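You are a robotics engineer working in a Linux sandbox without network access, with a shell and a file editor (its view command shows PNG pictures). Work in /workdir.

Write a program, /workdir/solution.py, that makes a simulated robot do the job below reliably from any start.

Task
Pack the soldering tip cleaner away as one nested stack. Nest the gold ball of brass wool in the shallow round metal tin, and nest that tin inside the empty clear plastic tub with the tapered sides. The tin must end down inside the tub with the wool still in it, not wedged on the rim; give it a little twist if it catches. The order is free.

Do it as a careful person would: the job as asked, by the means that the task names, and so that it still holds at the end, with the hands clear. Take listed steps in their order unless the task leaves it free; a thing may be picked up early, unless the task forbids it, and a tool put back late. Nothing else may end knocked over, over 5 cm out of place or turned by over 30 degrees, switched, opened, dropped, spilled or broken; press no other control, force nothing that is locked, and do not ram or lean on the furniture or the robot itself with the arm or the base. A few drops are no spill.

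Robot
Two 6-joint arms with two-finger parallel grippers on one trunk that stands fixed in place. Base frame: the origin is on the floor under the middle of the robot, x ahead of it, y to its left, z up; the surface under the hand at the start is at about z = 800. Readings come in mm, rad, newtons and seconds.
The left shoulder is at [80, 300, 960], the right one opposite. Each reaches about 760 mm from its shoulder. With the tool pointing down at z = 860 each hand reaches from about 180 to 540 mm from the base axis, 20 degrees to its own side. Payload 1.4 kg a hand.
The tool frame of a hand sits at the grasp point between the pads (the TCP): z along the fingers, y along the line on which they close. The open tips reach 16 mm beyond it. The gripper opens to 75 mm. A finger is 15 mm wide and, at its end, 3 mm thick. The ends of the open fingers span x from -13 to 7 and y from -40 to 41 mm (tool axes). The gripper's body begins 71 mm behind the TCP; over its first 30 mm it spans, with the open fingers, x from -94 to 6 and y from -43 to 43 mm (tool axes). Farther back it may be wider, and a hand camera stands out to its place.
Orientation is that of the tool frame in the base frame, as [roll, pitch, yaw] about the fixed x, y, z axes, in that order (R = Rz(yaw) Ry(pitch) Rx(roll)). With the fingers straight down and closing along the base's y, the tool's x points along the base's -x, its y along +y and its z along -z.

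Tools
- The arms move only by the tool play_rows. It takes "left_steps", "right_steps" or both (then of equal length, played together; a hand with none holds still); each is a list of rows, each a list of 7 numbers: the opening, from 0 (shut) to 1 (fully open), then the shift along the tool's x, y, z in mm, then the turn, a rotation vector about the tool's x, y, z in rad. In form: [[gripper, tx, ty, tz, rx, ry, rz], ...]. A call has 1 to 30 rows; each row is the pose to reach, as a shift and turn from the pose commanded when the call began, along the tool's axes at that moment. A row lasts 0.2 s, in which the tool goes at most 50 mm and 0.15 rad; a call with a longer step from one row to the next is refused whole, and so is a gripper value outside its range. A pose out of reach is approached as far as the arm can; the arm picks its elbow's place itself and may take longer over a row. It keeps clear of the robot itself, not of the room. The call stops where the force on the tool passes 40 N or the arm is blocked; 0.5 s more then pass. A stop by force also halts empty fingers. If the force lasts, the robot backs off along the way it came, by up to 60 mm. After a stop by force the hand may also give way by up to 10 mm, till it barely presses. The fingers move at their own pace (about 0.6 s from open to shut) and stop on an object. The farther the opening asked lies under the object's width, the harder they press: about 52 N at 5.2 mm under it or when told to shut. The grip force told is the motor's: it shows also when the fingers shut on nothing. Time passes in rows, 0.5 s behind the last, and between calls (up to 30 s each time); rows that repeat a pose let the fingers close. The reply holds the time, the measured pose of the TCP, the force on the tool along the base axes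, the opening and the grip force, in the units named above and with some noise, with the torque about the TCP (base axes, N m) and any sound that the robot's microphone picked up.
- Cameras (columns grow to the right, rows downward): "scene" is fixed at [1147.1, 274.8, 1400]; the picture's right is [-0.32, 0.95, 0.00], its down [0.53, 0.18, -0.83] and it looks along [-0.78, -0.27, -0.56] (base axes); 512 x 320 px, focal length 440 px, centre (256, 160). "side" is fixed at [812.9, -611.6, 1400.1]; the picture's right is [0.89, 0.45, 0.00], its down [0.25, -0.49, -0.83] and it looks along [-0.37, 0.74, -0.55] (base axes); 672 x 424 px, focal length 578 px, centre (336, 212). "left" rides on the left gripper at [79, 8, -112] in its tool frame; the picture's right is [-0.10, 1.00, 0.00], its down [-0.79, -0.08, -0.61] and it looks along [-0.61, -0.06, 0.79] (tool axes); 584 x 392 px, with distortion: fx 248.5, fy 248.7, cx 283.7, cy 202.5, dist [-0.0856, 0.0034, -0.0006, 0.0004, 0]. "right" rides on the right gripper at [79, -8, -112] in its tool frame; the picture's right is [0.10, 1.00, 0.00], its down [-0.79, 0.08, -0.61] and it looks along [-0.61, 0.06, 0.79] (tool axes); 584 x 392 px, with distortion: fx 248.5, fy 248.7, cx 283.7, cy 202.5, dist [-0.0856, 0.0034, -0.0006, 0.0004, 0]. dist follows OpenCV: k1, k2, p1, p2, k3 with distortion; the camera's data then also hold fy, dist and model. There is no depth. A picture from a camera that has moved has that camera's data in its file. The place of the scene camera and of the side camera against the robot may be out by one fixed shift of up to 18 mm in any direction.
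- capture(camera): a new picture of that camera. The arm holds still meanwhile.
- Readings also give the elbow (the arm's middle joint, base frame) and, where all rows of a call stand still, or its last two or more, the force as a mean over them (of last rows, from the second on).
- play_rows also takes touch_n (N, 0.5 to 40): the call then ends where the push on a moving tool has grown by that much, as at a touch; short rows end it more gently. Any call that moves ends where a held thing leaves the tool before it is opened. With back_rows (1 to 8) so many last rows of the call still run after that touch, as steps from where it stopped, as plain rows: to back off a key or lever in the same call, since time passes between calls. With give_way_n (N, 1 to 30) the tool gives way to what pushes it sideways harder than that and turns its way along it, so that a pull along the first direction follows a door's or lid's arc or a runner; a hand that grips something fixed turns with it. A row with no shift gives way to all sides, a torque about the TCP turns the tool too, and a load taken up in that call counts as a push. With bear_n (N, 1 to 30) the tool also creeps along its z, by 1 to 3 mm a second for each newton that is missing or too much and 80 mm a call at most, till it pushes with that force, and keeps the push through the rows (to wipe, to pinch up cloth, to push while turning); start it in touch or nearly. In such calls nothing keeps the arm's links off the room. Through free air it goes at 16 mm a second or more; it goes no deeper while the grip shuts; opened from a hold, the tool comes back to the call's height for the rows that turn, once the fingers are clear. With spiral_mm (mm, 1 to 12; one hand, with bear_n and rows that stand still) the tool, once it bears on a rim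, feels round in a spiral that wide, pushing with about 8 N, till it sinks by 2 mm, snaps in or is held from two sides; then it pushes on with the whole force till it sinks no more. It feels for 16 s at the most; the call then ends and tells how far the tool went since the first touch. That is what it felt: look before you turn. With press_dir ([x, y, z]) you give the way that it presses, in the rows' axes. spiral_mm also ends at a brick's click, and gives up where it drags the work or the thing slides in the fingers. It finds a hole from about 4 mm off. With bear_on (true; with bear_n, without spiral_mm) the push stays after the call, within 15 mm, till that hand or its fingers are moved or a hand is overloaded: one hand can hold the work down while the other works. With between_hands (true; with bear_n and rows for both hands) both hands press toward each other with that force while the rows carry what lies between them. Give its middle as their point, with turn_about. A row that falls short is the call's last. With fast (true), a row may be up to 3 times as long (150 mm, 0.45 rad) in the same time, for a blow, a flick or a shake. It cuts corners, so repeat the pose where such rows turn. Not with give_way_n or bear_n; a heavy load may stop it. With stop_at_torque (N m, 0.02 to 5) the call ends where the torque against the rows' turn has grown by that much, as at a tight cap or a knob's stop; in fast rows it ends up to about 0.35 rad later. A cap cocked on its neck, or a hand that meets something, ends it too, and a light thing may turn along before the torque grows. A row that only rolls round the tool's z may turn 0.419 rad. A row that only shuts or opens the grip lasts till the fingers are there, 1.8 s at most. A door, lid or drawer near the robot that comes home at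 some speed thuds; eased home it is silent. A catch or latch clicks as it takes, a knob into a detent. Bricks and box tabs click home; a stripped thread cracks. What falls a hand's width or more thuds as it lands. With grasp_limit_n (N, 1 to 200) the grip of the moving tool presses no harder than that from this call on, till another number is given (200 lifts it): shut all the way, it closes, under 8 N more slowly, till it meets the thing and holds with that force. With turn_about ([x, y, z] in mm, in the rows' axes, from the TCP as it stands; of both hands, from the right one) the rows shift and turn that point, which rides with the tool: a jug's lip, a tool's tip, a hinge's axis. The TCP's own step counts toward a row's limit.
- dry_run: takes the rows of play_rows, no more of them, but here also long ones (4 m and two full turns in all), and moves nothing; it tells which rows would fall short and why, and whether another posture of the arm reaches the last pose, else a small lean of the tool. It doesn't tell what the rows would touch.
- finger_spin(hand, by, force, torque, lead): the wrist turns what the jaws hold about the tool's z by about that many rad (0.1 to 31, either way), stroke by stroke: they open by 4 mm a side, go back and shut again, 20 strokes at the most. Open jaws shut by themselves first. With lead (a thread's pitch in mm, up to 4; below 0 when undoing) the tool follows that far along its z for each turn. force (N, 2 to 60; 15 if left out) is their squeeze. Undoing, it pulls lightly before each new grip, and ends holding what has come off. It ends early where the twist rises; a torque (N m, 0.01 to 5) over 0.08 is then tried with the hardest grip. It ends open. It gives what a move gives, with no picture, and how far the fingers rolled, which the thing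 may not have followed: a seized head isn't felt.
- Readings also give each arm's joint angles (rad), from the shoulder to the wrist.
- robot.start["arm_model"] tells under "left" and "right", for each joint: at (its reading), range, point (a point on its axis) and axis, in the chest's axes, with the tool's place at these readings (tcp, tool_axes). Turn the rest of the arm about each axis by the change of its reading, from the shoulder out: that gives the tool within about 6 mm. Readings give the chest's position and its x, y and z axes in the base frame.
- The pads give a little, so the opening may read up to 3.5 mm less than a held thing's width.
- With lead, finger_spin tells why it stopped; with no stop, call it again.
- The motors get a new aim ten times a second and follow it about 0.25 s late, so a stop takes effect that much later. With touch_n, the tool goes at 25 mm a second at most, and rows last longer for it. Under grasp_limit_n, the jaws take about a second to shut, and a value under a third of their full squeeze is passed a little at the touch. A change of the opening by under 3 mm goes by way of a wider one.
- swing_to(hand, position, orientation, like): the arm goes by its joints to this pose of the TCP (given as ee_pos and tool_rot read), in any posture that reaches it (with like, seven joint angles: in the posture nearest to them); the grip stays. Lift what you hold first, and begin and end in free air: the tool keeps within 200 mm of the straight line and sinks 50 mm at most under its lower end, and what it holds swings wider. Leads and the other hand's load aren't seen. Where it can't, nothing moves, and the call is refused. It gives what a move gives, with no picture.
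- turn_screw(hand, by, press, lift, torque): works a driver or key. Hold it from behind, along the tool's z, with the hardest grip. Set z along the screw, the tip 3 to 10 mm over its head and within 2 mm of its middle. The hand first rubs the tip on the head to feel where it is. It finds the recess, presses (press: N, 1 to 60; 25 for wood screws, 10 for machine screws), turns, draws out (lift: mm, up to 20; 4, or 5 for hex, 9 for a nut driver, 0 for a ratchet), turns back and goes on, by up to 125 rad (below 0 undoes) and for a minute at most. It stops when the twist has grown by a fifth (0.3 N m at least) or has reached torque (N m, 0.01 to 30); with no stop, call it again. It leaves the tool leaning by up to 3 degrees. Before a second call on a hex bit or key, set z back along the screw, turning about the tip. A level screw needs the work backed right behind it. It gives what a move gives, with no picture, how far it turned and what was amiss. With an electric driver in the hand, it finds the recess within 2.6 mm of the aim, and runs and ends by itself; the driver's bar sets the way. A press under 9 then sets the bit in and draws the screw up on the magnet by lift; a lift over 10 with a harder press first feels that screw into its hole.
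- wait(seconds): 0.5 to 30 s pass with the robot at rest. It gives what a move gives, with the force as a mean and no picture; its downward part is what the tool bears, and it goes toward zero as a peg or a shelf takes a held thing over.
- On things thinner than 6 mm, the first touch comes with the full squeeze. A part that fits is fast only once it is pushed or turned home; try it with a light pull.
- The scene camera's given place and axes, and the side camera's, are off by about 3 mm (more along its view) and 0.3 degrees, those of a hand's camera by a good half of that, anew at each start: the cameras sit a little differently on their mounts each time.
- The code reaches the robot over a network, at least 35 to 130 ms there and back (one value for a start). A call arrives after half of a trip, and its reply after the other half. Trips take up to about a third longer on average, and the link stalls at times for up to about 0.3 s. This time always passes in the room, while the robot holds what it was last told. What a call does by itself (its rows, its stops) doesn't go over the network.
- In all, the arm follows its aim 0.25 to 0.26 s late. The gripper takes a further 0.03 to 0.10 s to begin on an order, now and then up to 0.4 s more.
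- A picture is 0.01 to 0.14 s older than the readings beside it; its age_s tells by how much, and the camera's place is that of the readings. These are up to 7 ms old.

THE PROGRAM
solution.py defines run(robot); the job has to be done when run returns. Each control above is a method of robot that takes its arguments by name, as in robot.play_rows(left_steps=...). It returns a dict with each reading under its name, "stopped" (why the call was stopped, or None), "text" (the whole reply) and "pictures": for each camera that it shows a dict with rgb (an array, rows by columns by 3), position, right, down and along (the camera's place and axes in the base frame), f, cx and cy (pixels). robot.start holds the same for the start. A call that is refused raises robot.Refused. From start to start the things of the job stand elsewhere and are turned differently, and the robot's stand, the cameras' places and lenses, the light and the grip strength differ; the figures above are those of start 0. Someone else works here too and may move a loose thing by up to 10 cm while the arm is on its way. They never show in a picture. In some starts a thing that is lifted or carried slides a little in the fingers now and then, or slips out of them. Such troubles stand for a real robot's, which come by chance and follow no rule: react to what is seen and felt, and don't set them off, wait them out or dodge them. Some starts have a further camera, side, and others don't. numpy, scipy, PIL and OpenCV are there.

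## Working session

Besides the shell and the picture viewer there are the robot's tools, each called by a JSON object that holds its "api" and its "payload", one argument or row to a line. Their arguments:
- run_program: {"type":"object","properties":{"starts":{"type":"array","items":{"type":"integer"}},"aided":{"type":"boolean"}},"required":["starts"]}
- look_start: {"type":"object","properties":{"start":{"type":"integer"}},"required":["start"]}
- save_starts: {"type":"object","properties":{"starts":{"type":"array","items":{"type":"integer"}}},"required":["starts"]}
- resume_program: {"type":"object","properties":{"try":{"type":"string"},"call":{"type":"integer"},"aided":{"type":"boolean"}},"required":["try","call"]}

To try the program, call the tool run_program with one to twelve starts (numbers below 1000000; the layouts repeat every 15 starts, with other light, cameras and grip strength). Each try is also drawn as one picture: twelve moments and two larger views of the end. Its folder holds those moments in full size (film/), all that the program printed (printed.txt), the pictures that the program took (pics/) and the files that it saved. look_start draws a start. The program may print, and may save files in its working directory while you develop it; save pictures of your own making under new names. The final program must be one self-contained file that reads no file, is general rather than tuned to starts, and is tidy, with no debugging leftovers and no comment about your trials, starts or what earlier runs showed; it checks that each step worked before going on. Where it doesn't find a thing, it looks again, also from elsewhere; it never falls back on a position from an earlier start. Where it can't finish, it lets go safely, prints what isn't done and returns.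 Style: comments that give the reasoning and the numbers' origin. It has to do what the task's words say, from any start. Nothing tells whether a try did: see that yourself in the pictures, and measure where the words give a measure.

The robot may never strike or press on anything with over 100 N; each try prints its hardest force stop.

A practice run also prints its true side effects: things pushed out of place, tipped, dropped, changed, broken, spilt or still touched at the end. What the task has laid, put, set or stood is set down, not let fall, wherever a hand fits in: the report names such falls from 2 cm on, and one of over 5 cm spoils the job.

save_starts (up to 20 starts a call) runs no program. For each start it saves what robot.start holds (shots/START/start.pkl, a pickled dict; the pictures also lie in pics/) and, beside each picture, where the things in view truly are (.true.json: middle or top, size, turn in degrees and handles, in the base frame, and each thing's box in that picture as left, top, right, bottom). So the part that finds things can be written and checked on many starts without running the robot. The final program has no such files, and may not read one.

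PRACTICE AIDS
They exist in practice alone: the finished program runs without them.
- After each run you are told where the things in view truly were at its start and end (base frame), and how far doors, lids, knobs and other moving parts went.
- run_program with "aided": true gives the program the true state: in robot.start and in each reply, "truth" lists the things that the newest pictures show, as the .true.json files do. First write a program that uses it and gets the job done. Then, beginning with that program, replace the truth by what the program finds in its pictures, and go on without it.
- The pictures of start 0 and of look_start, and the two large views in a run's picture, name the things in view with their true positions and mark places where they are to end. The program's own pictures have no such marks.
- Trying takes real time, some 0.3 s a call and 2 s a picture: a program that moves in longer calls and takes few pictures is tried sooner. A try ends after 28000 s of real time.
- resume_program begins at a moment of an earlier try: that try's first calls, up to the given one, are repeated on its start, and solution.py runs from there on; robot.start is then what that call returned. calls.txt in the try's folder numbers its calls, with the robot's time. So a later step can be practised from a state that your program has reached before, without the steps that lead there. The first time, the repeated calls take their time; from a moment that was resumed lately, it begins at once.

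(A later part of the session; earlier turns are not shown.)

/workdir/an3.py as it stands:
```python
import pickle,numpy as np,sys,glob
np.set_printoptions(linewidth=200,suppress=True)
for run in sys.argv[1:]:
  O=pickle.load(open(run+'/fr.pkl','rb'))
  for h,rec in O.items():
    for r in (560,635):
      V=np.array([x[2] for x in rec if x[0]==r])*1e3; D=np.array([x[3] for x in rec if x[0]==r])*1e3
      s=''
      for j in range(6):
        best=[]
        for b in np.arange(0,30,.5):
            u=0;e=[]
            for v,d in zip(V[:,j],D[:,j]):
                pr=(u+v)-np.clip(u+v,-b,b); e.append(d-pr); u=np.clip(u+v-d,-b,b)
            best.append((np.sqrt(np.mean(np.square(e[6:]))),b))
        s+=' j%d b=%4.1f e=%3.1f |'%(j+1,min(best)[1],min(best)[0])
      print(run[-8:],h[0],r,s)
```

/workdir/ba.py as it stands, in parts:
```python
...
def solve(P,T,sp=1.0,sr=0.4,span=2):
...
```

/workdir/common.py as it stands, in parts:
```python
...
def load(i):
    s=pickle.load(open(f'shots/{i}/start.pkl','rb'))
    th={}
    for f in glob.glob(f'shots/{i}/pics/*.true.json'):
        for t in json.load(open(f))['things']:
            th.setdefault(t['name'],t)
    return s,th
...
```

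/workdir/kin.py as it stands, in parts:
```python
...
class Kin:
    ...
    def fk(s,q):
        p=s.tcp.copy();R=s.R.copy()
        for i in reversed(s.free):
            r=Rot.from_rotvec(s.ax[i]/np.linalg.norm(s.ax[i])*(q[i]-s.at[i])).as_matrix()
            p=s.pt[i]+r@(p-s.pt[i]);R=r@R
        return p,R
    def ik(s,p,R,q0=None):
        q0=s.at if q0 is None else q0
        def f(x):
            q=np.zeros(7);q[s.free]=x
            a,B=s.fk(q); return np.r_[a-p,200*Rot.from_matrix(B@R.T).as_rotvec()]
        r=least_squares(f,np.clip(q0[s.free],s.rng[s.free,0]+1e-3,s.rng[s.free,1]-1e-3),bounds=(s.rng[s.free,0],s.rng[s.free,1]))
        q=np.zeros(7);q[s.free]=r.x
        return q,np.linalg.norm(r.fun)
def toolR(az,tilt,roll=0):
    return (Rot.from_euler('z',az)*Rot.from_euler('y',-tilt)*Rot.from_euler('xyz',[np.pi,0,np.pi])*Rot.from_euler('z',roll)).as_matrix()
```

```bash
cd /workdir; python3 an3.py $(ls -d runs/*|tail -3)
```

```text
7_start0 r 560  j1 b= 2.0 e=1.2 | j2 b=14.5 e=2.9 | j3 b= 9.0 e=5.5 | j4 b= 6.5 e=3.9 | j5 b= 6.0 e=2.8 | j6 b= 6.0 e=2.0 |
7_start0 r 635  j1 b= 3.5 e=1.3 | j2 b=17.0 e=2.0 | j3 b= 5.5 e=5.8 | j4 b= 8.0 e=5.2 | j5 b= 3.5 e=2.7 | j6 b= 5.5 e=2.1 |
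7_start0 l 560  j1 b= 1.5 e=1.1 | j2 b=10.0 e=4.3 | j3 b= 8.5 e=5.4 | j4 b= 8.0 e=4.3 | j5 b= 4.0 e=3.4 | j6 b= 4.5 e=1.8 |
7_start0 l 635  j1 b= 2.5 e=1.3 | j2 b=18.5 e=2.5 | j3 b= 3.5 e=7.0 | j4 b= 6.5 e=7.3 | j5 b= 5.0 e=2.4 | j6 b= 5.5 e=2.5 |
_start21 r 560  j1 b= 3.5 e=1.0 | j2 b=15.0 e=3.1 | j3 b= 8.5 e=4.5 | j4 b= 4.5 e=4.7 | j5 b= 5.0 e=2.2 | j6 b= 5.5 e=2.5 |
_start21 r 635  j1 b= 5.5 e=1.8 | j2 b=17.0 e=4.2 | j3 b= 2.0 e=7.5 | j4 b= 7.5 e=6.2 | j5 b= 4.5 e=2.5 | j6 b= 4.0 e=1.9 |
_start21 l 560  j1 b= 1.0 e=1.4 | j2 b=11.5 e=3.6 | j3 b= 8.5 e=5.1 | j4 b= 8.5 e=6.2 | j5 b= 5.0 e=3.3 | j6 b= 4.5 e=2.1 |
_start21 l 635  j1 b= 2.5 e=1.4 | j2 b=18.0 e=5.0 | j3 b= 8.5 e=8.9 | j4 b= 4.0 e=6.9 | j5 b= 4.0 e=3.0 | j6 b= 6.5 e=1.9 |
_start37 r 560  j1 b= 3.5 e=1.2 | j2 b=14.5 e=2.7 | j3 b= 9.0 e=4.6 | j4 b= 6.5 e=3.7 | j5 b= 3.5 e=2.3 | j6 b= 6.5 e=2.1 |
_start37 r 635  j1 b= 2.0 e=1.5 | j2 b=22.5 e=5.5 | j3 b= 0.0 e=8.6 | j4 b= 5.5 e=7.0 | j5 b= 4.0 e=2.0 | j6 b= 5.0 e=2.0 |
_start37 l 560  j1 b= 1.0 e=1.3 | j2 b=10.0 e=4.3 | j3 b= 7.5 e=5.8 | j4 b= 2.5 e=6.7 | j5 b= 6.5 e=3.0 | j6 b= 4.5 e=1.8 |
_start37 l 635  j1 b= 3.0 e=1.3 | j2 b=16.0 e=3.2 | j3 b= 5.0 e=9.0 | j4 b= 8.0 e=7.2 | j5 b= 7.5 e=2.8 | j6 b= 5.5 e=2.0 |
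```

```bash
cd /workdir; cat > an4.py <<'E'
import pickle,numpy as np,sys,glob
from kin import *
np.set_printoptions(linewidth=200,suppress=True,precision=2)
s=pickle.load(open('shots/0/start.pkl','rb')); K=Kin(s['arm_model']['right'])
for r in (560,635):
    q,_=K.ik(np.array([60+r,-300,900]),toolR(0,np.radians(47))); p0,R0=K.fk(q)
    J=[]
    for i in K.free:
        d=np.zeros(7); d[i]=1e-3; p,R=K.fk(q+d); J.append(np.r_[p-p0,np.degrees(Rot.from_matrix(R@R0.T).as_rotvec())])
    J=np.array(J).T; print(r,q); print(J[[0,2,4]][:,1:4])
    data=[]
    for run in sorted(glob.glob('runs/007*')):
      for h,rec in pickle.load(open(run+'/fr.pkl','rb')).items():
        data.append((np.array([x[2] for x in rec if x[0]==r])*1e3,np.array([x[3] for x in rec if x[0]==r])*1e3))
    def res(b,sel=None):
        E=[]
        for V,D in (data if sel is None else [data[sel]]):
            u=np.zeros(6); e=[]
            for v,d in zip(V,D):
                pr=(u+v)-np.clip(u+v,-b,b); e.append(J@(d-pr)); u=np.clip(u+v-pr,-b,b)
            E+=e[6:]
        return np.array(E)
    print(' no model',res(np.zeros(6)).std(0))
    f=lambda b,sel=None:(res(b,sel)*[1,1,1,3,3,3]).ravel()
    b=least_squares(f,[2.5,15,7,6,4,5],diff_step=0.05).x; print(' fit',b,res(b).std(0))
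    for k in range(6):
        bb=least_squares(f,b,args=(k,),diff_step=0.05).x; print('   ',k,bb,res(bb,k).std(0))
E
python3 an4.py
```

```text
560 [-0.    0.62  0.    1.5   0.2   1.57 -0.  ]
[[-0.06 -0.27 -0.2 ]
 [-0.54 -0.39 -0.15]
 [ 0.06  0.06  0.06]]
 no model [1.66 0.99 3.72 0.2  0.48 0.22]
 fit [ 2.56 15.33  5.92  5.2   3.47  4.67] [0.91 0.74 1.45 0.15 0.25 0.16]
    0 [ 1.81 16.59  6.77  4.9   3.78  6.58] [0.94 0.73 1.42 0.13 0.19 0.15]
    1 [ 3.14 14.99  5.64  6.1   3.18  3.51] [0.9  0.65 1.49 0.14 0.26 0.15]
    2 [ 2.57 14.21  6.09  3.5   3.29  4.7 ] [0.74 0.7  1.14 0.14 0.22 0.16]
    3 [ 2.86 15.29  5.29  5.78  2.8   3.71] [0.98 0.73 1.38 0.14 0.25 0.15]
    4 [ 2.33 16.56  6.    5.05  2.9   4.96] [0.84 0.76 1.33 0.12 0.2  0.16]
    5 [ 1.14 13.92  5.98  8.51  4.17  2.9 ] [0.91 0.61 1.38 0.15 0.29 0.14]
635 [-0.    0.97  0.    0.9   0.46  1.57 -0.  ]
[[-0.06 -0.21 -0.2 ]
 [-0.61 -0.4  -0.15]
 [ 0.06  0.06  0.06]]
 no model [1.41 1.19 5.5  0.18 0.62 0.21]
 fit [ 3.62 15.01  1.98  2.75  3.14  4.62] [1.05 0.94 2.51 0.13 0.34 0.14]
    0 [ 4.46 16.1   2.34  2.91  3.66  4.22] [0.91 0.68 2.25 0.13 0.27 0.14]
    1 [ 3.12 14.65  0.88  2.43  2.89  5.42] [1.16 0.93 2.35 0.12 0.37 0.14]
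    2 [ 4.66 16.3   2.3   3.64  3.39  3.91] [0.92 0.93 2.48 0.13 0.32 0.13]
    3 [ 3.   14.16  1.12  1.43  2.18  4.89] [1.16 0.94 2.64 0.12 0.36 0.17]
    4 [ 4.36 14.89  3.14  1.66  3.7   4.11] [0.91 0.86 2.52 0.11 0.33 0.14]
    5 [ 2.68 13.68  3.17  3.85  3.    6.54] [1.06 0.87 2.34 0.13 0.34 0.14]
```

```bash
mkdir -p /workdir/src && cd /workdir && cat > src/00_head.py <<'E'
import cv2
import numpy as np
from scipy.optimize import least_squares
from scipy.spatial.transform import Rotation

UP = np.array([0.0, 0.0, 1.0])
TABLE = 800.0


def turn(vector):
    """Rotation matrix of a rotation vector."""
    return cv2.Rodrigues(np.asarray(vector, float))[0]


def turn_vector(matrix):
    return Rotation.from_matrix(matrix).as_rotvec()


def unit(v):
    return v / np.linalg.norm(v, axis=-1, keepdims=True)


def heading(azimuth):
    return np.array([np.cos(azimuth), np.sin(azimuth), 0.0])


def tool_axes(azimuth, tilt):
    """Tool leaning by `tilt` from straight down toward `azimuth`, fingers closing level."""
    return turn(UP * azimuth) @ turn([0.0, -tilt, 0.0]) @ np.diag([-1.0, 1.0, -1.0])

E
cat > src/10_view.py <<'E'

class View:
    """A picture with its camera's lens and pose, and the bench's height as that pose has it."""

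    def __init__(self, picture):
        self.rgb = np.ascontiguousarray(picture["rgb"], np.uint8)
        self.focal = np.array([picture["f"], picture.get("fy") or picture["f"]], float)
        self.centre = np.array([picture["cx"], picture["cy"]], float)
        dist = picture.get("dist")
        self.dist = np.zeros(5) if dist is None else np.array(dist, float)
        self.place = np.array(picture["position"], float)
        axes = np.array([picture["right"], picture["down"], picture["along"]], float).T
        self.axes = Rotation.from_matrix(axes).as_matrix()
        self.table = TABLE

    def project(self, points):
        """Pixels of base-frame points; points far outside the view land outside the picture."""
        c = (np.asarray(points, float) - self.place) @ self.axes
        depth = np.maximum(c[..., 2], 1e-6)
        x, y = np.clip(c[..., 0] / depth, -1.6, 1.6), np.clip(c[..., 1] / depth, -1.2, 1.2)
        k1, k2, p1, p2, k3 = self.dist
        r2 = x * x + y * y
        gain = 1 + r2 * (k1 + r2 * (k2 + r2 * k3))
        u = x * gain + 2 * p1 * x * y + p2 * (r2 + 2 * x * x)
        v = y * gain + 2 * p2 * x * y + p1 * (r2 + 2 * y * y)
        return np.stack([u, v], -1) * self.focal + self.centre

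    def rays(self, pixels):
        """Unit rays, in the camera's axes, through these pixels."""
        lens = np.array([[self.focal[0], 0, self.centre[0]], [0, self.focal[1], self.centre[1]], [0, 0, 1]])
        flat = cv2.undistortPointsIter(np.asarray(pixels, float).reshape(-1, 1, 2), lens, self.dist,
                                       None, None, (cv2.TERM_CRITERIA_COUNT, 20, 0)).reshape(-1, 2)
        return unit(np.c_[flat, np.ones(len(flat))])

E
cat > src/20_track.py <<'E'

class Tracker:
    """Finds how a hand is truly turned, and how high it is, from its own last few pictures.

    The hand's read place is good to a few mm but its read axes are out by up to 6 degrees.
    Features followed from picture to picture must fit the known travel of the hand, and most
    of them must lie on one level plane, the bench: that fixes all three angles and the height.
    """

    WINDOW = 5

    def __init__(self):
        self.sift = cv2.SIFT_create(nfeatures=1500, contrastThreshold=0.01)
        self.frames = []
        self.pairs = []
        self.error = np.zeros(3)
        self.table = TABLE
        self.support = 0

    def features(self, view):
        grey = cv2.cvtColor(view.rgb, cv2.COLOR_RGB2GRAY)
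        grey = (255 * (grey / 255.0) ** 0.7).astype(np.uint8)
        mask = np.full(grey.shape, 255, np.uint8)
        outline = np.array([(200, 135), (370, 135), (490, 270), (430, 392), (130, 392), (80, 280)])
        cv2.fillPoly(mask, [outline], 0)
        points, words = self.sift.detectAndCompute(grey, mask)
        if len(points) < 10:
            return np.zeros((0, 3)), None
        return view.rays([p.pt for p in points]), words

    @staticmethod
    def match(a, b):
        if a["words"] is None or b["words"] is None:
            return None
        found = cv2.BFMatcher().knnMatch(a["words"], b["words"], k=2)
        good = [m for m, n in found if m.distance < 0.75 * n.distance]
        if len(good) < 15:
            return None
        ra, rb = a["rays"][[m.queryIdx for m in good]], b["rays"][[m.trainIdx for m in good]]
        _, fits = cv2.findEssentialMat(ra[:, :2] / ra[:, 2:], rb[:, :2] / rb[:, 2:], np.eye(3),
                                       cv2.RANSAC, 0.999, 0.004)
        if fits is None or np.count_nonzero(fits) < 12:
            return None
        return ra[fits.ravel() > 0], rb[fits.ravel() > 0]

    @staticmethod
    def camera(frame, error, own):
        fix = turn(own[3:]) @ frame["tool"] @ turn(error) @ frame["tool"].T
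        return frame["tcp"] + own[:3] + fix @ frame["arm"], fix @ frame["axes"], fix

    def residuals(self, x, soft):
        owns = x[4:].reshape(-1, 6)
        cams = {f["id"]: self.camera(f, x[:3], own) for f, own in zip(self.frames, owns)}
        out = []
        for i, j, ra, rb in self.pairs:
            (pa, axes_a, _), (pb, axes_b, _) = cams[i], cams[j]
            a, b, base = ra @ axes_a.T, rb @ axes_b.T, unit(pb - pa)
            na, nb = np.cross(base, a), np.cross(base, b)
            across = np.sum(na * b, 1) / np.sqrt(np.sum(na * na + nb * nb, 1) + 1e-9)
            spot = pa + a * ((x[3] - pa[2]) / np.minimum(a[:, 2], -0.05))[:, None]
            along = np.sum(unit(spot - pb) * np.cross(unit(nb), b), 1)
            out += [across / 0.0012, along[ra @ self.downs[i] > 0.15] / 0.0018]
        r = np.concatenate(out) / soft
        r = np.sign(r) * np.sqrt(2 * np.log1p(r * r / 2))
        return np.r_[r, (owns / [1.0, 1.0, 1.0, 0.008, 0.008, 0.008]).ravel(),
                     (x[:3] - self.error) / self.spread, (x[3] - self.table) / (self.spread * 150)]

    def add(self, view, tcp, tool):
        """Takes in a picture; corrects its pose; returns the tool's true axes."""
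        rays, words = self.features(view)
        frame = dict(id=self.frames[-1]["id"] + 1 if self.frames else 0, rays=rays, words=words, tcp=tcp,
                     tool=tool, arm=view.place - tcp, axes=view.axes, own=np.zeros(6))
        if self.frames and np.linalg.norm(tcp - self.frames[-1]["tcp"]) < 12:
            gone = self.frames.pop()
            self.pairs = [p for p in self.pairs if p[1] != gone["id"]]
        for old in self.frames[-3:]:
            pair = self.match(old, frame) if np.linalg.norm(old["tcp"] - tcp) > 8 else None
            if pair:
                self.pairs.append((old["id"], frame["id"], *pair))
        self.frames = (self.frames + [frame])[-self.WINDOW:]
        self.pairs = [p for p in self.pairs if p[0] >= self.frames[0]["id"]]
        if self.pairs:
            self.spread = 0.012 if self.support > 200 else 0.1
            self.downs = {f["id"]: -self.camera(f, self.error, f["own"])[1][2] for f in self.frames}
            x = np.r_[self.error, self.table, np.ravel([f["own"] for f in self.frames])]
            scale = np.r_[[0.01] * 3, 1.0, [1.0, 1.0, 1.0, 0.01, 0.01, 0.01] * len(self.frames)]
            for soft in (6.0, 2.0, 1.0):
                x = least_squares(self.residuals, x, args=(soft,), x_scale=scale, max_nfev=12).x
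            self.error, self.table = x[:3], x[3]
            for f, own in zip(self.frames, x[4:].reshape(-1, 6)):
                f["own"] = own
            if len(self.pairs) >= 2:
                self.support = max(self.support, sum(len(p[2]) for p in self.pairs))
        place, view.axes, fix = self.camera(frame, self.error, frame["own"])
        view.place = place - frame["own"][:3]
        view.table = self.table - frame["own"][2]
        return fix @ tool

E
cat > src/40_arm.py <<'E'

class Arm:
    """One arm: kinematics, moves that allow for the joints' friction, and its camera."""

    BAND = np.array([2.5, 14.0, 4.5, 4.0, 3.0, 4.0]) * 1e-3

    def __init__(self, robot, side):
        self.robot, self.side, self.reply = robot, side, robot.start
        model = robot.start["arm_model"][side]
        self.used = [i for i, (low, high) in enumerate(model["range"]) if high > low]
        chest = np.array(robot.start["chest position"], float)
        self.home = np.array(model["at"])[self.used]
        self.limits = np.array(model["range"])[self.used]
        self.points = np.array(model["point"])[self.used] + chest
        self.hinges = unit(np.array(model["axis"])[self.used])
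        self.model_tcp = np.array(model["tcp"]) + chest
        self.model_axes = Rotation.from_matrix(np.array(model["tool_axes"]).T).as_matrix()
        self.play = np.zeros(6)
        self.opening = 1.0
        self.tracker = Tracker()
        self.skew = np.eye(3)
        self.table = TABLE
        self.rest = self.tcp, self.axes

    @property
    def tcp(self):
        return np.array(self.reply[self.side + "_ee_pos"], float)

    @property
    def read_axes(self):
        return Rotation.from_euler("xyz", self.reply[self.side + "_tool_rot"]).as_matrix()

    @property
    def axes(self):
        return self.read_axes @ self.skew

    @property
    def width(self):
        return self.reply[self.side + "_gripper_width"]

    def azimuth(self, point):
        d = np.asarray(point[:2]) - self.points[0, :2]
        return np.arctan2(d[1], d[0])

    def forward(self, q):
        """TCP, tool axes and Jacobian at these joint angles."""
        rot, shift, hinges, points = np.eye(3), np.zeros(3), [], []
        for point, hinge, angle in zip(self.points, self.hinges, q - self.home):
            points.append(rot @ point + shift)
            hinges.append(rot @ hinge)
            rot = rot @ turn(hinge * angle)
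            shift = points[-1] - rot @ point
        tcp = rot @ self.model_tcp + shift
        return tcp, rot @ self.model_axes, np.c_[np.cross(hinges, tcp - np.array(points)), hinges].T

    def inverse(self, tcp, axes, q):
        """Joint angles for a pose, sought from q, and whether they reach it."""
        weight = np.array([1, 1, 1, 200, 200, 200.0])
        low, high = self.limits[:, 0].copy(), self.limits[:, 1]
        low[2] = 0.3
        for _ in range(40):
            p, rot, jac = self.forward(q)
            miss = np.r_[tcp - p, turn_vector(axes @ rot.T)] * weight
            if np.abs(miss).max() < 0.01:
                return q, True
            jac = jac * weight[:, None]
            step = np.linalg.solve(jac.T @ jac + 4 * np.eye(6), jac.T @ miss)
            q = np.clip(q + step * min(1, 0.4 / np.abs(step).max()), low, high)
        return q, False

    def joints(self):
        read = np.array(self.reply[self.side + "_joint angles"])[self.used]
        return self.inverse(self.tcp, self.read_axes, read)[0]

    def follow(self, path, **options):
        """Plays joint-space waypoints, each joint led by its dead band the way it is to turn."""
        q = self.joints()
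        base, base_axes, _ = self.forward(q + self.play)
        rows, play = [], self.play
        for goal in path:
            share = np.minimum(1, np.abs(goal - q) / 0.002)
            play = play + (np.sign(goal - q) * self.BAND - play) * share
            q = goal
            p, rot, _ = self.forward(q + play)
            rows.append([float(v) for v in (self.opening, *base_axes.T @ (p - base), *turn_vector(base_axes.T @ rot))])
        self.reply = self.robot.play_rows(**{self.side + "_steps": rows + rows[-1:]}, **options)
        self.play = np.clip(play + q - self.joints(), -self.BAND, self.BAND)
        return not self.reply["stopped"]

    def move(self, tcp, axes=None, pace=25.0, **options):
        """Straight to a pose (true axes), at `pace` mm a row."""
        start, start_axes, q = self.tcp, self.read_axes, self.joints()
        swing = np.zeros(3) if axes is None else turn_vector(axes @ self.skew.T @ start_axes.T)
        count = int(np.clip(np.ceil(max(np.linalg.norm(tcp - start) / pace, np.linalg.norm(swing) / 0.09)), 1, 29))
        path = []
        for share in np.arange(1, count + 1) / count:
            q, _ = self.inverse(start + (tcp - start) * share, turn(swing * share) @ start_axes, q)
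            path.append(q)
        return self.follow(path, **options)

    def nudge(self, tcp, axes):
        """A small step toward a pose that puts the place before the axes and spares the joints."""
        q = self.joints()
        weight = np.array([3, 3, 2, 150, 150, 150.0])
        jac = self.forward(q)[2] * weight[:, None]
        miss = np.r_[tcp - self.tcp, turn_vector(axes @ self.axes.T)] * weight
        step = np.linalg.solve(jac.T @ jac + 60.0 ** 2 * np.eye(6), jac.T @ miss)
        return self.follow([q + step / 2, q + step])

    def settle(self, tcp, axes, level=1.0, height=1.5, tries=5):
        """Closes in on a pose till it is within `level` mm across and `height` mm up or down."""
        for _ in range(tries + 1):
            miss = tcp - self.tcp
            if np.linalg.norm(miss[:2]) <= level and abs(miss[2]) <= height:
                return True
            if _ == tries:
                break
            if np.linalg.norm(miss) > 8:
                self.move(tcp, axes, pace=12.0)
            else:
                self.nudge(tcp, axes)
        return False

    def grip(self, width, force=None):
        self.opening = float(np.clip(width / 75.0, 0, 1))
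        options = {} if force is None else {"grasp_limit_n": force}
        self.reply = self.robot.play_rows(**{self.side + "_steps": [[self.opening] + [0.0] * 6] * 3}, **options)

    def look(self):
        view = View(self.robot.capture(camera=self.side)["pictures"][self.side])
        self.skew = self.read_axes.T @ self.tracker.add(view, self.tcp, self.read_axes)
        self.table = view.table
        return view

E
cat > src/dev_rec.py <<'E'

import pickle, time as _time
class Rec:
    """dev only: records calls, readings and truth"""
    def __init__(s, robot):
        s.r=robot; s.start=robot.start; s.Refused=robot.Refused; s.log=[]; s.th={}; s.tag=''; s.last=robot.start; s.note('start',{},robot.start)
    def note(s,name,kw,r):
        t=r.get('truth') or []
        if isinstance(t,dict): t=t['things']
        for x in t: s.th[x['name']]=x
        s.log.append(dict(name=name,kw=kw,tag=s.tag,reply={k:v for k,v in r.items() if k!='truth'},truth={k:dict(v) for k,v in s.th.items()}))
    def __getattr__(s,name):
        def f(**kw):
            r=getattr(s.r,name)(**kw); s.note(name,kw,r); return r
        return f
    def T(s,n): return np.array(s.th[{'w':'brass wool','t':'tip cleaner tin','u':'plastic tub'}[n]]['centre'],float)
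    def ts(s):
        return ' '.join(f"{n[-3:]}{'%d,%d,%d'%tuple(s.th[n]['centre'])}/{s.th[n]['tilt']}" for n in('brass wool','tip cleaner tin','plastic tub') if n in s.th)
    def say(s,*a): s.lines.append(' '.join(str(x) for x in a))
    lines=[]
    def save(s):
        pickle.dump(s.log,open('log.pkl','wb')); open('notes.txt','w').write('\n'.join(s.lines)+'\n')
_look=Arm.look
def _look2(self):
    t=_time.process_time(); v=_look(self)
    self.robot.log[-1].update(view=dict(place=v.place,axes=v.axes,table=v.table),tcp=self.tcp,tool=self.axes,width=self.width)
    k=self.tracker
    self.robot.say('   look',self.side,self.robot.tag,'err',np.degrees(k.error).round(1),'skew',np.degrees(turn_vector(self.skew)).round(1),'table %.1f'%v.table,[len(p[2]) for p in k.pairs if p[1]==k.frames[-1]['id']],'j3 %.2f'%self.joints()[2],'%.1fs'%(_time.process_time()-t))
    return v
Arm.look=_look2
E
cat > src/exp1.py <<'E'

TIP=np.array([6.0,0,16.0])
def need(arm,pts):
    for t in np.radians(np.arange(30,62)):
        ok=True
        for p in pts:
            A=tool_axes(arm.azimuth(p),t)
            for ax,lim in ((A,0.6),(A@arm.skew.T,0.7)):
                q,r=arm.inverse(p-A@TIP,ax,arm.home); ok&=r and q[2]>lim
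        if ok: return t
    return t
def run(robot):
  R=Rec(robot); R.lines=[]
  try:
    arms=[Arm(R,s) for s in ('left','right')]
    def survey(a):
        sg=1 if a.side=='left' else -1
        for p,az,t in (((420,230*sg,990),-0.3,0.5),((470,130*sg,990),-0.45,0.55),((510,160*sg,935),-0.45,0.65)):
            a.move(np.array(p,float),tool_axes(az*sg,t),pace=35); R.tag='survey'; a.look()
    def park(a):
        a.move(a.tcp+UP*20-heading(a.azimuth(a.tcp))*80); a.move(a.rest[0]+UP*60,tool_axes(0,0.3),pace=35)
    def job(src,dst,h_tip,h_rim):
        def pts(): return [R.T(src)*[1,1,0]+UP*(800+h_tip+40),R.T(dst)*[1,1,0]+UP*(800+h_tip+h_rim+12)]
        a=min(arms,key=lambda a:need(a,pts())); survey(a)
        for back,up in ((40,80),(10,60),(10,60),(0,30),(0,0)):
            s=R.T(src); t=need(a,pts()); az=a.azimuth(s); A=tool_axes(az,t)
            g=np.r_[s[:2],a.table+h_tip]-A@TIP-heading(az)*back+UP*up
            ok=a.settle(g,A,2 if up else 1,3 if up else 1); R.tag=f'{src} pick {up}'; a.look()
        R.say(src,a.side,'tilt',np.degrees(t),ok,(a.tcp-g).round(1),R.ts())
        a.grip(0,25); R.tag=f'{src} grip'; a.look(); off=R.T(src)-a.tcp
        R.say('grip',a.width,R.ts(),'in tool',(a.axes.T@off).round(1))
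        a.move(a.tcp+UP*(h_rim+12),A,pace=12); R.tag=f'{src} lift'; a.look(); R.say('lift',a.width,R.ts(),(R.T(src)-a.tcp-off).round(1))
        for k,side in enumerate((70,0,0)):
            d=R.T(dst); s=R.T(src); A=tool_axes(a.azimuth(d),t); v=(d-s)*[1,1,0]
            if side: v=v-unit(v)*side
            a.settle(a.tcp+v+UP*(800+h_rim+10+13-s[2]),A); R.tag=f'{src} carry {k}'; a.look(); R.say('carry',a.width,R.ts(),(R.T(src)-a.tcp-off).round(1))
        for i in range(11 if dst=='u' else 6):
            e=(R.T(dst)-R.T(src))*[1,1,0]; p=a.tcp
            if dst=='u': e=e+heading(a.azimuth(p))*2
            a.nudge(p+np.clip(e,-2,2)-UP*4.5,A); R.say('down',(a.tcp-p).round(1),a.reply[a.side+'_force'],R.ts())
            if i%3==2: R.tag=f'{src} down {i}'; a.look()
            if i>2 and p[2]-a.tcp[2]<1.0: break
        R.tag=f'{src} low'; a.look(); R.capture(camera='scene')
        a.grip(a.width+7); R.say('open',a.width,R.ts()); R.tag=f'{src} open'; a.look()
        a.move(a.tcp+UP*30-heading(a.azimuth(a.tcp))*5,A,pace=8); R.say('up',R.ts()); R.tag=f'{src} up'; a.look()
        a.grip(75); a.move(a.tcp+UP*40-heading(a.azimuth(a.tcp))*30,A); R.tag=f'{src} check'; a.look()
        a.move(a.tcp+UP*50-heading(a.azimuth(a.tcp))*30,tool_axes(a.azimuth(a.tcp),0.6)); R.tag=f'{src} check2'; a.look()
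        park(a); R.capture(camera='scene')
    job('w','t',13,25)
    job('t','u',16,47)
    print(R.ts())
  finally: R.save()
E
cat > mk.sh <<'E'
#!/bin/bash
cd /workdir; cat src/[0-9]*.py $(for f in "$@"; do echo src/$f.py; done) > solution.py; python3 -c "import ast;ast.parse(open('solution.py').read())"
E
chmod +x mk.sh; ./mk.sh dev_rec exp1
```

```text
(no output)
```

{"api": "run_program", "payload": {
  "starts": [13],
  "aided": true
}}

```text
start 13: the program crashed; ended at 128 s after 85 calls; force stops 0; side effects: none; picture: runs/008_start13/film.png
truly, at the start (base frame, mm): brass wool middle [623.0, -126.0, 813.0], turned -180.0 degrees; tip cleaner tin middle [630.0, 0.0, 812.0], turned -90.0 degrees; plastic tub middle [642.0, 123.0, 824.0], turned -137.0 degrees; rechargeable battery middle [508.0, 326.0, 828.0], turned -15.0 degrees; rechargeable battery middle [510.0, 348.0, 828.0], turned -38.0 degrees; rechargeable battery middle [511.0, 369.0, 828.0], turned -61.0 degrees; cross-head terminal screw middle [523.0, -256.0, 828.0], turned to 0.0 degrees (shut 0.0, open 340.0); cleaning brush middle [515.0, -380.0, 817.0], turned -78.0 degrees; rechargeable battery middle [513.0, 391.0, 828.0], turned -84.0 degrees; battery rack middle [512.0, 380.0, 808.0], turned -94.0 degrees; terminal block middle [525.0, -240.0, 813.0], turned -97.0 degrees; slotted terminal screw middle [527.0, -224.0, 828.0], turned to 0.0 degrees (shut 0.0, open 340.0); repair form pad middle [529.0, 226.0, 803.0], turned -97.0 degrees; rechargeable battery middle [514.0, 412.0, 828.0], turned -107.0 degrees; rechargeable battery middle [516.0, 434.0, 828.0], turned -130.0 degrees; lid middle [610.0, -350.0, 847.0], turned -120.0 degrees
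truly, at the end (base frame, mm): brass wool middle [637.0, 9.0, 817.0], turned -174.0 degrees; tip cleaner tin middle [637.0, 9.0, 812.0], turned -92.0 degrees; plastic tub middle [642.0, 123.0, 824.0], turned -137.0 degrees; cross-head terminal screw middle [523.0, -256.0, 828.0], turned to 0.0 degrees (shut 0.0, open 340.0); cleaning brush middle [515.0, -380.0, 817.0], turned -78.0 degrees; slotted terminal screw middle [527.0, -224.0, 828.0], turned to 0.0 degrees (shut 0.0, open 340.0); stripped wire middle [531.0, -257.0, 817.0], turned -7.0 degrees; terminal block middle [525.0, -240.0, 813.0], turned -97.0 degrees; stripped wire middle [535.0, -225.0, 817.0], turned -7.0 degrees; small nut middle [613.0, 154.0, 801.0], turned -80.0 degrees; lid middle [610.0, -350.0, 847.0], turned -120.0 degrees; repair form pad middle [529.0, 226.0, 803.0], turned -97.0 degrees; flux jar middle [610.0, -350.0, 825.0], turned -120.0 degrees; bit case lid middle [782.0, 222.0, 821.0], turned to -0.0 degrees (shut 0.0, open 150.0); sticky note middle [783.0, 230.0, 824.0], turned -134.0 degrees; bit case latch middle [758.0, 257.0, 811.0], turned to 0.0 degrees (shut 0.0, open 75.0)
truly, parts that move: cross-head terminal screw turns from 0 (shut) to 340 (open) degrees: 0 at the start, 0 to 0 on the way, 0 at the end; slotted terminal screw turns from 0 (shut) to 340 (open) degrees: 0 at the start, 0 to 0 on the way, 0 at the end; pouch zip slides from 0 (shut) to 110 (open) mm: 0 at the start, 0 to 0 on the way, 0 at the end; tool pouch lid turns from 0 (shut) to 160 (open) degrees: -0 at the start, -0 to -0 on the way, -0 at the end; bit case lid turns from 0 (shut) to 150 (open) degrees: -0 at the start, -0 to -0 on the way, -0 at the end; bit case latch turns from 0 (shut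) to 75 (open) degrees: 0 at the start, 0 to 0 on the way, 0 at the end
Traceback (most recent call last):
  File "solution.py", line 376, in run
    job('t','u',16,47)
    ~~~^^^^^^^^^^^^^^^
  File "solution.py", line 362, in job
    a.settle(a.tcp+v+UP*(800+h_rim+10+13-s[2]),A); R.tag=f'{src} carry {k}'; a.look(); R.say('carry',a.width,R.ts(),(R.T(src)-a.tcp-off).round(1))
    ~~~~~~~~^^^^^^^^^^^^^^^^^^^^^^^^^^^^^^^^^^^^^
  File "solution.py", line 281, in settle
    self.move(tcp, axes, pace=12.0)
    ~~~~~~~~~^^^^^^^^^^^^^^^^^^^^^^
  File "solution.py", line 261, in move
    return self.follow(path, **options)
           ~~~~~~~~~~~^^^^^^^^^^^^^^^^^
  File "solution.py", line 248, in follow
    self.reply = self.robot.play_rows(**{self.side + "_steps": rows + rows[-1:]}, **options)
                 ~~~~~~~~~~~~~~~~~~~~^^^^^^^^^^^^^^^^^^^^^^^^^^^^^^^^^^^^^^^^^^^^^^^^^^^^^^^
  File "solution.py", line 310, in f
    r=getattr(s.r,name)(**kw); s.note(name,kw,r); return r
Refused: row 11 steps farther than a row can; nothing moved
```

```bash
cd /workdir; cat $(ls -d runs/*|tail -1)/notes.txt
```

```text
   look right survey err [0. 0. 0.] skew [-0.  0. -0.] table 800.0 [] j3 1.74 0.2s
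   look right survey err [ 0.2  1.9 -1.3] skew [ 0.3  1.9 -1.4] table 796.9 [120] j3 1.47 0.3s
   look right survey err [ 0.1  2.3 -1. ] skew [-0.   2.3 -1.1] table 801.2 [64, 182] j3 1.69 0.5s
   look right w pick 80 err [ 0.2  1.6 -1.3] skew [ 0.3  1.6 -1.5] table 804.7 [15, 38, 86] j3 1.48 1.0s
   look right w pick 60 err [ 0.3  1.4 -1.9] skew [ 0.3  1.4 -2.1] table 805.1 [22, 25, 283] j3 1.31 1.8s
   look right w pick 60 err [ 0.3  1.5 -2. ] skew [ 0.3  1.6 -2.2] table 805.7 [17, 27, 283] j3 1.31 1.6s
   look right w pick 30 err [ 0.5  1.2 -3.2] skew [ 0.   1.2 -3.4] table 806.4 [14, 148, 196] j3 1.28 2.3s
   look right w pick 0 err [ 0.3  0.9 -3.9] skew [-0.6  0.5 -3.7] table 805.0 [15, 22] j3 0.83 2.0s
w right tilt 44.0 False [0.9 0.6 2. ] ool693,-140,813/0 tin630,0,812/0 tub642,123,824/0
   look right w grip err [ 0.3  1.1 -4.1] skew [-0.5  2.1 -4.2] table 807.1 [19, 27] j3 0.84 1.8s
grip 49.0 ool695,-142,813/1 tin630,0,812/0 tub642,123,824/0 in tool [ 9.5 -2.4 22.6]
   look right w lift err [ 0.4  1.5 -3.5] skew [ 0.3  1.8 -3.8] table 806.2 [38, 40, 116] j3 0.80 1.7s
lift 49.0 ool694,-142,845/1 tin630,0,812/0 tub642,123,824/0 [ 0.3  0.4 -0.1]
   look right w carry 0 err [-0.4  1.7 -2.5] skew [-0.4  1.7 -2.1] table 805.3 [31, 22, 46] j3 0.91 2.1s
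carry 49.0 ool658,-62,847/4 tin630,0,812/0 tub642,123,824/0 [-0.3  1.7 -2. ]
   look right w carry 1 err [-0.2  1.6 -2. ] skew [-0.2  1.6 -2. ] table 803.1 [15, 59] j3 0.91 1.6s
carry 49.0 ool630,0,847/2 tin630,0,812/0 tub642,123,824/0 [ 0.3  1.1 -1.9]
   look right w carry 2 err [-0.1  1.8 -1.8] skew [-0.2  1.8 -1.8] table 802.8 [20, 46] j3 0.91 1.8s
carry 49.0 ool630,0,847/2 tin630,0,812/0 tub642,123,824/0 [ 0.3  1.1 -1.9]
down [ 0.1 -0.3 -0.9] [1.3, -0.1, 1.7] ool631,-1,846/2 tin630,0,812/0 tub642,123,824/0
down [-0.7  0.  -6. ] [-4.6, -3.5, 0.5] ool630,-1,840/2 tin630,0,812/0 tub642,123,824/0
down [-0.1  1.8 -5.3] [1.3, -0.7, 1.8] ool630,1,835/2 tin630,0,812/0 tub642,123,824/0
   look right w down 2 err [ 0.   1.6 -1.4] skew [ 0.1  1.7 -1.4] table 801.9 [39, 347] j3 0.93 1.2s
down [ 0.2 -0.8 -5.2] [0.1, -0.6, 1.6] ool630,1,830/2 tin630,0,812/0 tub642,123,824/0
down [-0.5 -1.  -8.8] [-4.5, -3.0, 2.1] ool629,0,821/2 tin629,0,812/0 tub642,123,824/0
down [ 1.8  0.4 -0.2] [-0.3, 0.6, 3.1] ool630,2,821/2 tin630,1,812/0 tub642,123,824/0
   look right w down 5 err [ 0.1  1.6 -1.4] skew [ 0.1  1.6 -1.6] table 802.4 [34, 153, 247] j3 0.96 1.1s
   look right w low err [ 0.2  1.7 -1.3] skew [ 0.1  1.7 -1.5] table 802.4 [31, 153, 212] j3 0.96 1.5s
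open 56.2 ool632,0,817/0 tin631,0,812/0 tub642,123,824/0
   look right w open err [ 0.1  1.4 -1.3] skew [ 0.1  1.4 -1.5] table 802.5 [33, 145, 243] j3 0.96 1.7s
up ool631,0,817/0 tin631,0,812/0 tub642,123,824/0
   look right w up err [ 0.1  1.5 -1.3] skew [ 0.1  1.6 -1.5] table 804.8 [391, 200] j3 0.94 1.6s
   look right w check err [ 0.3  1.8 -1.9] skew [ 0.3  1.9 -2. ] table 803.7 [135, 49, 164] j3 1.15 1.3s
   look right w check2 err [-0.2  1.7 -2.3] skew [-0.1  1.6 -2.5] table 803.7 [34, 133] j3 0.87 1.9s
   look left survey err [0. 0. 0.] skew [0. 0. 0.] table 800.0 [] j3 1.74 0.1s
   look left survey err [0.5 7.4 2.5] skew [0.5 7.6 2.5] table 806.2 [80] j3 1.46 0.2s
   look left survey err [-0.4  7.4  0.9] skew [-0.6  7.5  0.9] table 821.0 [60, 91] j3 1.83 0.5s
   look left t pick 80 err [0.1 6.3 1.9] skew [-0.4  6.9  2.3] table 822.3 [13, 16, 40] j3 1.25 1.2s
   look left t pick 60 err [0.5 6.4 1.8] skew [0.1 7.  2. ] table 825.6 [20, 30, 183] j3 0.98 1.4s
   look left t pick 60 err [0.6 6.4 1.8] skew [0.1 7.  2. ] table 825.6 [23, 34, 184] j3 0.98 1.9s
   look left t pick 30 err [0.9 6.5 1.8] skew [0.6 6.9 1.9] table 828.2 [21, 90, 106] j3 0.97 2.0s
   look left t pick 0 err [1.2 6.7 1.4] skew [0.7 7.2 1.9] table 829.8 [23, 24, 87] j3 1.05 1.6s
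t left tilt 42.0 False [-0.3 -0.4  1.4] ool630,0,817/0 tin630,0,812/0 tub642,123,824/0
   look left t grip err [1.  6.4 1.5] skew [0.5 6.2 2.1] table 827.2 [28, 31, 87] j3 1.05 1.5s
grip 0.4 ool637,9,817/0 tin637,9,812/0 tub642,123,824/0 in tool [31.9 12.4 43.1]
   look left t lift err [0.2 6.9 1.9] skew [0.5 6.4 1.6] table 828.8 [88, 39] j3 0.83 1.6s
lift 0.4 ool637,9,817/0 tin637,9,812/0 tub642,123,824/0 [  3.9  -3.  -49.6]
   look left t carry 0 err [-0.1  6.7  2.3] skew [-0.3  6.2  2.9] table 824.7 [59] j3 0.82 1.7s
carry 0.4 ool637,9,817/0 tin637,9,812/0 tub642,123,824/0 [   2.1  -47.7 -107.3]
   look left t carry 1 err [0.2 6.6 2. ] skew [0.5 5.9 1.3] table 821.1 [17, 75] j3 0.84 1.3s
carry 0.4 ool637,9,817/0 tin637,9,812/0 tub642,123,824/0 [  -2.6 -160.8 -165.9]
```

```bash
cd /workdir; cat > sheet.py <<'E'
import pickle,sys,numpy as np,cv2,glob
def pics(run):
    L=pickle.load(open(run+'/log.pkl','rb'))
    return [(i,e,c,p) for i,e in enumerate(L) if e['name']=='capture' for c,p in e['reply']['pictures'].items()]
def tile(ims,cols,out='v/a.png'):
    while len(ims)%cols: ims.append(np.zeros_like(ims[0]))
    cv2.imwrite(out,np.vstack([np.hstack(ims[j:j+cols]) for j in range(0,len(ims),cols)]))
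if __name__=='__main__':
    ims=[]
    for i,e,c,p in pics(sys.argv[1]):
        if c in('left','right') and any(e['tag']==t for t in sys.argv[2:]):
            im=cv2.rotate(p['rgb'][:,:,::-1],cv2.ROTATE_180)[100:392,100:500].copy(); cv2.putText(im,e['tag'],(5,20),0,0.7,(0,255,255),2); ims.append(im)
    tile(ims,3)
E
python3 sheet.py runs/008_start13 "w pick 0" "w grip" "w low" "t pick 30" "t pick 0" "t grip"
```

```text
(no output)
```

View /workdir/v/a.png

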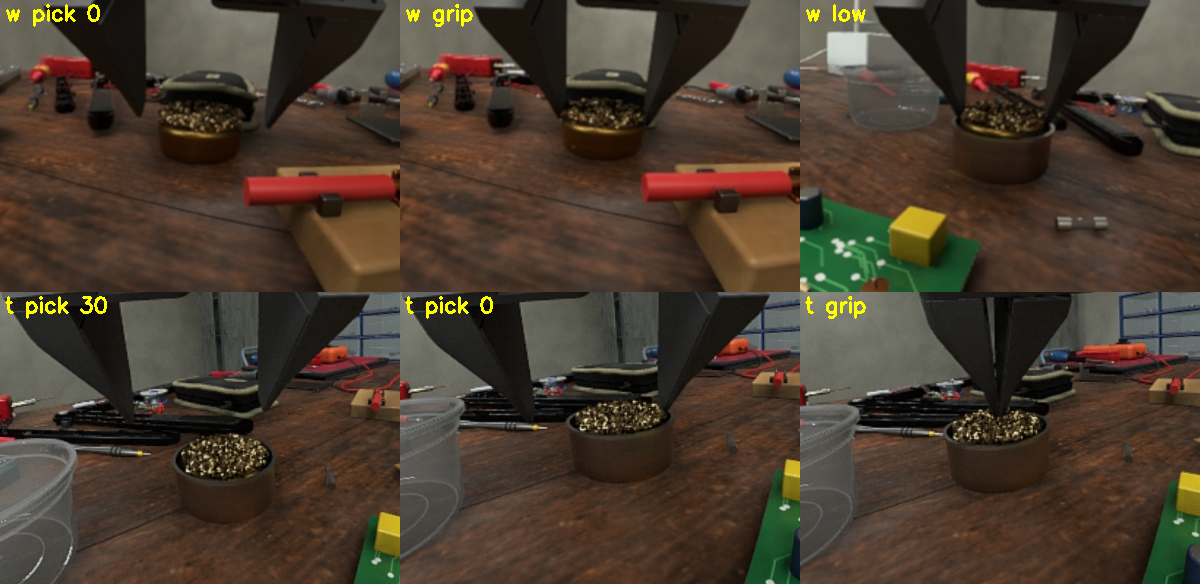

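```bash
cd /workdir; cat > src/exp2.py <<'E'

TIP=np.array([6.0,0,16.0])
def run(robot):
  R=Rec(robot); R.lines=[]
  try:
    a=Arm(R,'left'); a.skew=turn(np.radians([0.5,6.8,1.9])); t=np.radians(42)
    cap=lambda: R.capture(camera='left')
    for back,up in ((40,80),(10,60),(0,30),(0,0)):
        s=R.T('t'); az=a.azimuth(s); A=tool_axes(az,t)
        g=np.r_[s[:2],819+14]-A@TIP-heading(az)*back+UP*up-heading(az+np.pi/2)*14
        a.settle(g,A,2,2); R.tag=f'pick {up}'; cap()
    a.grip(0,40); R.tag='grip'; cap(); print(a.width,R.ts())
    a.move(a.tcp+UP*80,A); R.tag='grid'; cap()
    G=[(600,-25,42,920),(550,-25,42,920),(450,-25,42,920),(450,-25,55,920),(450,-25,30,920),(450,-25,15,920),(400,-25,5,900),(400,-25,30,990),(480,-25,30,990),(480,-25,45,990),
       (480,-40,45,920),(560,-40,45,920),(620,-35,45,920),(620,-25,45,920),(620,-15,45,920),(560,-5,45,930),(480,0,45,930),(400,10,30,900),(400,0,5,890),(500,-20,50,930),(600,-20,50,920),(640,-20,50,920),(660,-20,50,920),(670,-20,50,910),(680,-20,50,900),(660,-20,50,900),(640,-20,50,910)]
    for r,az,t,z in G:
        az=np.radians(az); a.move(np.r_[a.points[0,:2],z]+heading(az)*r,tool_axes(az,np.radians(t))); R.tag='moved'; cap(); a.reply=R.wait(seconds=0.5); R.tag='grid'; cap()
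  finally: R.save()
E
./mk.sh dev_rec exp2
cat > an5.py <<'E'
import pickle,sys,glob,numpy as np
np.set_printoptions(linewidth=200,suppress=True,precision=1)
exec(''.join(open(f).read() for f in sorted(glob.glob('src/[0-9]*.py'))))
L=pickle.load(open(sys.argv[1]+'/log.pkl','rb')); h=sys.argv[2]; name=sys.argv[3]
class Fake: start=L[0]['reply']
a=Arm(Fake,h); D=[]
for e in L:
    if e['name'] in('play_rows','wait'): a.reply=e['reply']
    if e['name']=='capture' and e['tag'] in('grip','grid'):
        t=e['truth'][name]; D.append((a.joints(),a.tcp,a.read_axes,np.array(t['centre']),t['tilt'],t['yaw']))
Q=np.array([d[0] for d in D]); W=np.array([d[3] for d in D]); ok=Q[:,2]>0.75
def m1(x): return np.array([p+A@x[:3]+x[3:6] for q,p,A,*_ in D])-W
def m2(x): return np.array([(lambda f:f[0]+f[1]@x[:3])(a.forward(q+x[3:9]*1e-3)) for q,*_ in D])-W
def m3(x): return m2(x)+x[9:12]
for m,n in((m1,6),(m2,9),(m3,12)):
    x=least_squares(lambda x:np.r_[m(x)[ok].ravel(),x*0.003],np.zeros(n)).x; r=m(x); print(m.__name__,x,r[ok].std(0))
    if m is m1: r1=r
for d,e,e1 in zip(D,r,r1): print((d[0]*57.3).round(),'tilt',round(np.degrees(np.arccos(-d[2][2,2]))),d[4],e1,e)
E
```

```text
(no output)
```

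{"api": "run_program", "payload": {
  "starts": [13],
  "aided": true
}}

```text
start 13: the program ran to its end; ended at 95 s after 127 calls; force stops 0; side effects: wool tin is still touched; picture: runs/009_start13/film.png
truly, at the start (base frame, mm): brass wool middle [623.0, -126.0, 813.0], turned -180.0 degrees; tip cleaner tin middle [630.0, 0.0, 812.0], turned -90.0 degrees; plastic tub middle [642.0, 123.0, 824.0], turned -137.0 degrees; rechargeable battery middle [508.0, 326.0, 828.0], turned -15.0 degrees; rechargeable battery middle [510.0, 348.0, 828.0], turned -38.0 degrees; rechargeable battery middle [511.0, 369.0, 828.0], turned -61.0 degrees; cross-head terminal screw middle [523.0, -256.0, 828.0], turned to 0.0 degrees (shut 0.0, open 340.0); cleaning brush middle [515.0, -380.0, 817.0], turned -78.0 degrees; rechargeable battery middle [513.0, 391.0, 828.0], turned -84.0 degrees; battery rack middle [512.0, 380.0, 808.0], turned -94.0 degrees; terminal block middle [525.0, -240.0, 813.0], turned -97.0 degrees; slotted terminal screw middle [527.0, -224.0, 828.0], turned to 0.0 degrees (shut 0.0, open 340.0); repair form pad middle [529.0, 226.0, 803.0], turned -97.0 degrees; rechargeable battery middle [514.0, 412.0, 828.0], turned -107.0 degrees; rechargeable battery middle [516.0, 434.0, 828.0], turned -130.0 degrees; lid middle [610.0, -350.0, 847.0], turned -120.0 degrees
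truly, at the end (base frame, mm): brass wool middle [623.0, -126.0, 813.0], turned -180.0 degrees; tip cleaner tin middle [674.0, 85.0, 873.0], turned -83.0 degrees; plastic tub middle [630.0, 132.0, 824.0], turned -141.0 degrees; precision screwdriver middle [744.0, 59.0, 805.0], turned -134.0 degrees; cleaning brush middle [515.0, -380.0, 817.0], turned -78.0 degrees; terminal block middle [525.0, -240.0, 813.0], turned -97.0 degrees; hair straightener middle [787.0, 11.0, 808.0], turned -142.0 degrees; straightener cover middle [810.0, 78.0, 809.0], turned -133.0 degrees; sooted glass fuse middle [596.0, -58.0, 803.0], turned -55.0 degrees; lamp driver board middle [525.0, -10.0, 809.0], turned -71.0 degrees; bit case lid middle [782.0, 222.0, 821.0], turned to -0.0 degrees (shut 0.0, open 150.0); sticky note middle [783.0, 230.0, 824.0], turned -134.0 degrees; bit case middle [784.0, 221.0, 810.0], turned -134.0 degrees; heater wire middle [810.0, -30.0, 813.0]; heater wire middle [812.0, -26.0, 811.0]; pouch zip middle [742.0, -87.0, 817.0], slid to 0.0 (shut 0.0, open 110.0)
truly, parts that move: cross-head terminal screw turns from 0 (shut) to 340 (open) degrees: 0 at the start, 0 to 0 on the way, 0 at the end; slotted terminal screw turns from 0 (shut) to 340 (open) degrees: 0 at the start, 0 to 0 on the way, 0 at the end; pouch zip slides from 0 (shut) to 110 (open) mm: 0 at the start, 0 to 0 on the way, 0 at the end; tool pouch lid turns from 0 (shut) to 160 (open) degrees: -0 at the start, -0 to -0 on the way, -0 at the end; bit case lid turns from 0 (shut) to 150 (open) degrees: -0 at the start, -0 to -0 on the way, -0 at the end; bit case latch turns from 0 (shut) to 75 (open) degrees: 0 at the start, 0 to 0 on the way, 0 at the end; wire sleeve turns from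 -20 (shut) to 20 (open) degrees: -0 at the start, -0 to -0 on the way, -0 at the end
58.9 ool623,-126,813/0 tin629,-3,813/0 tub642,123,824/0
```

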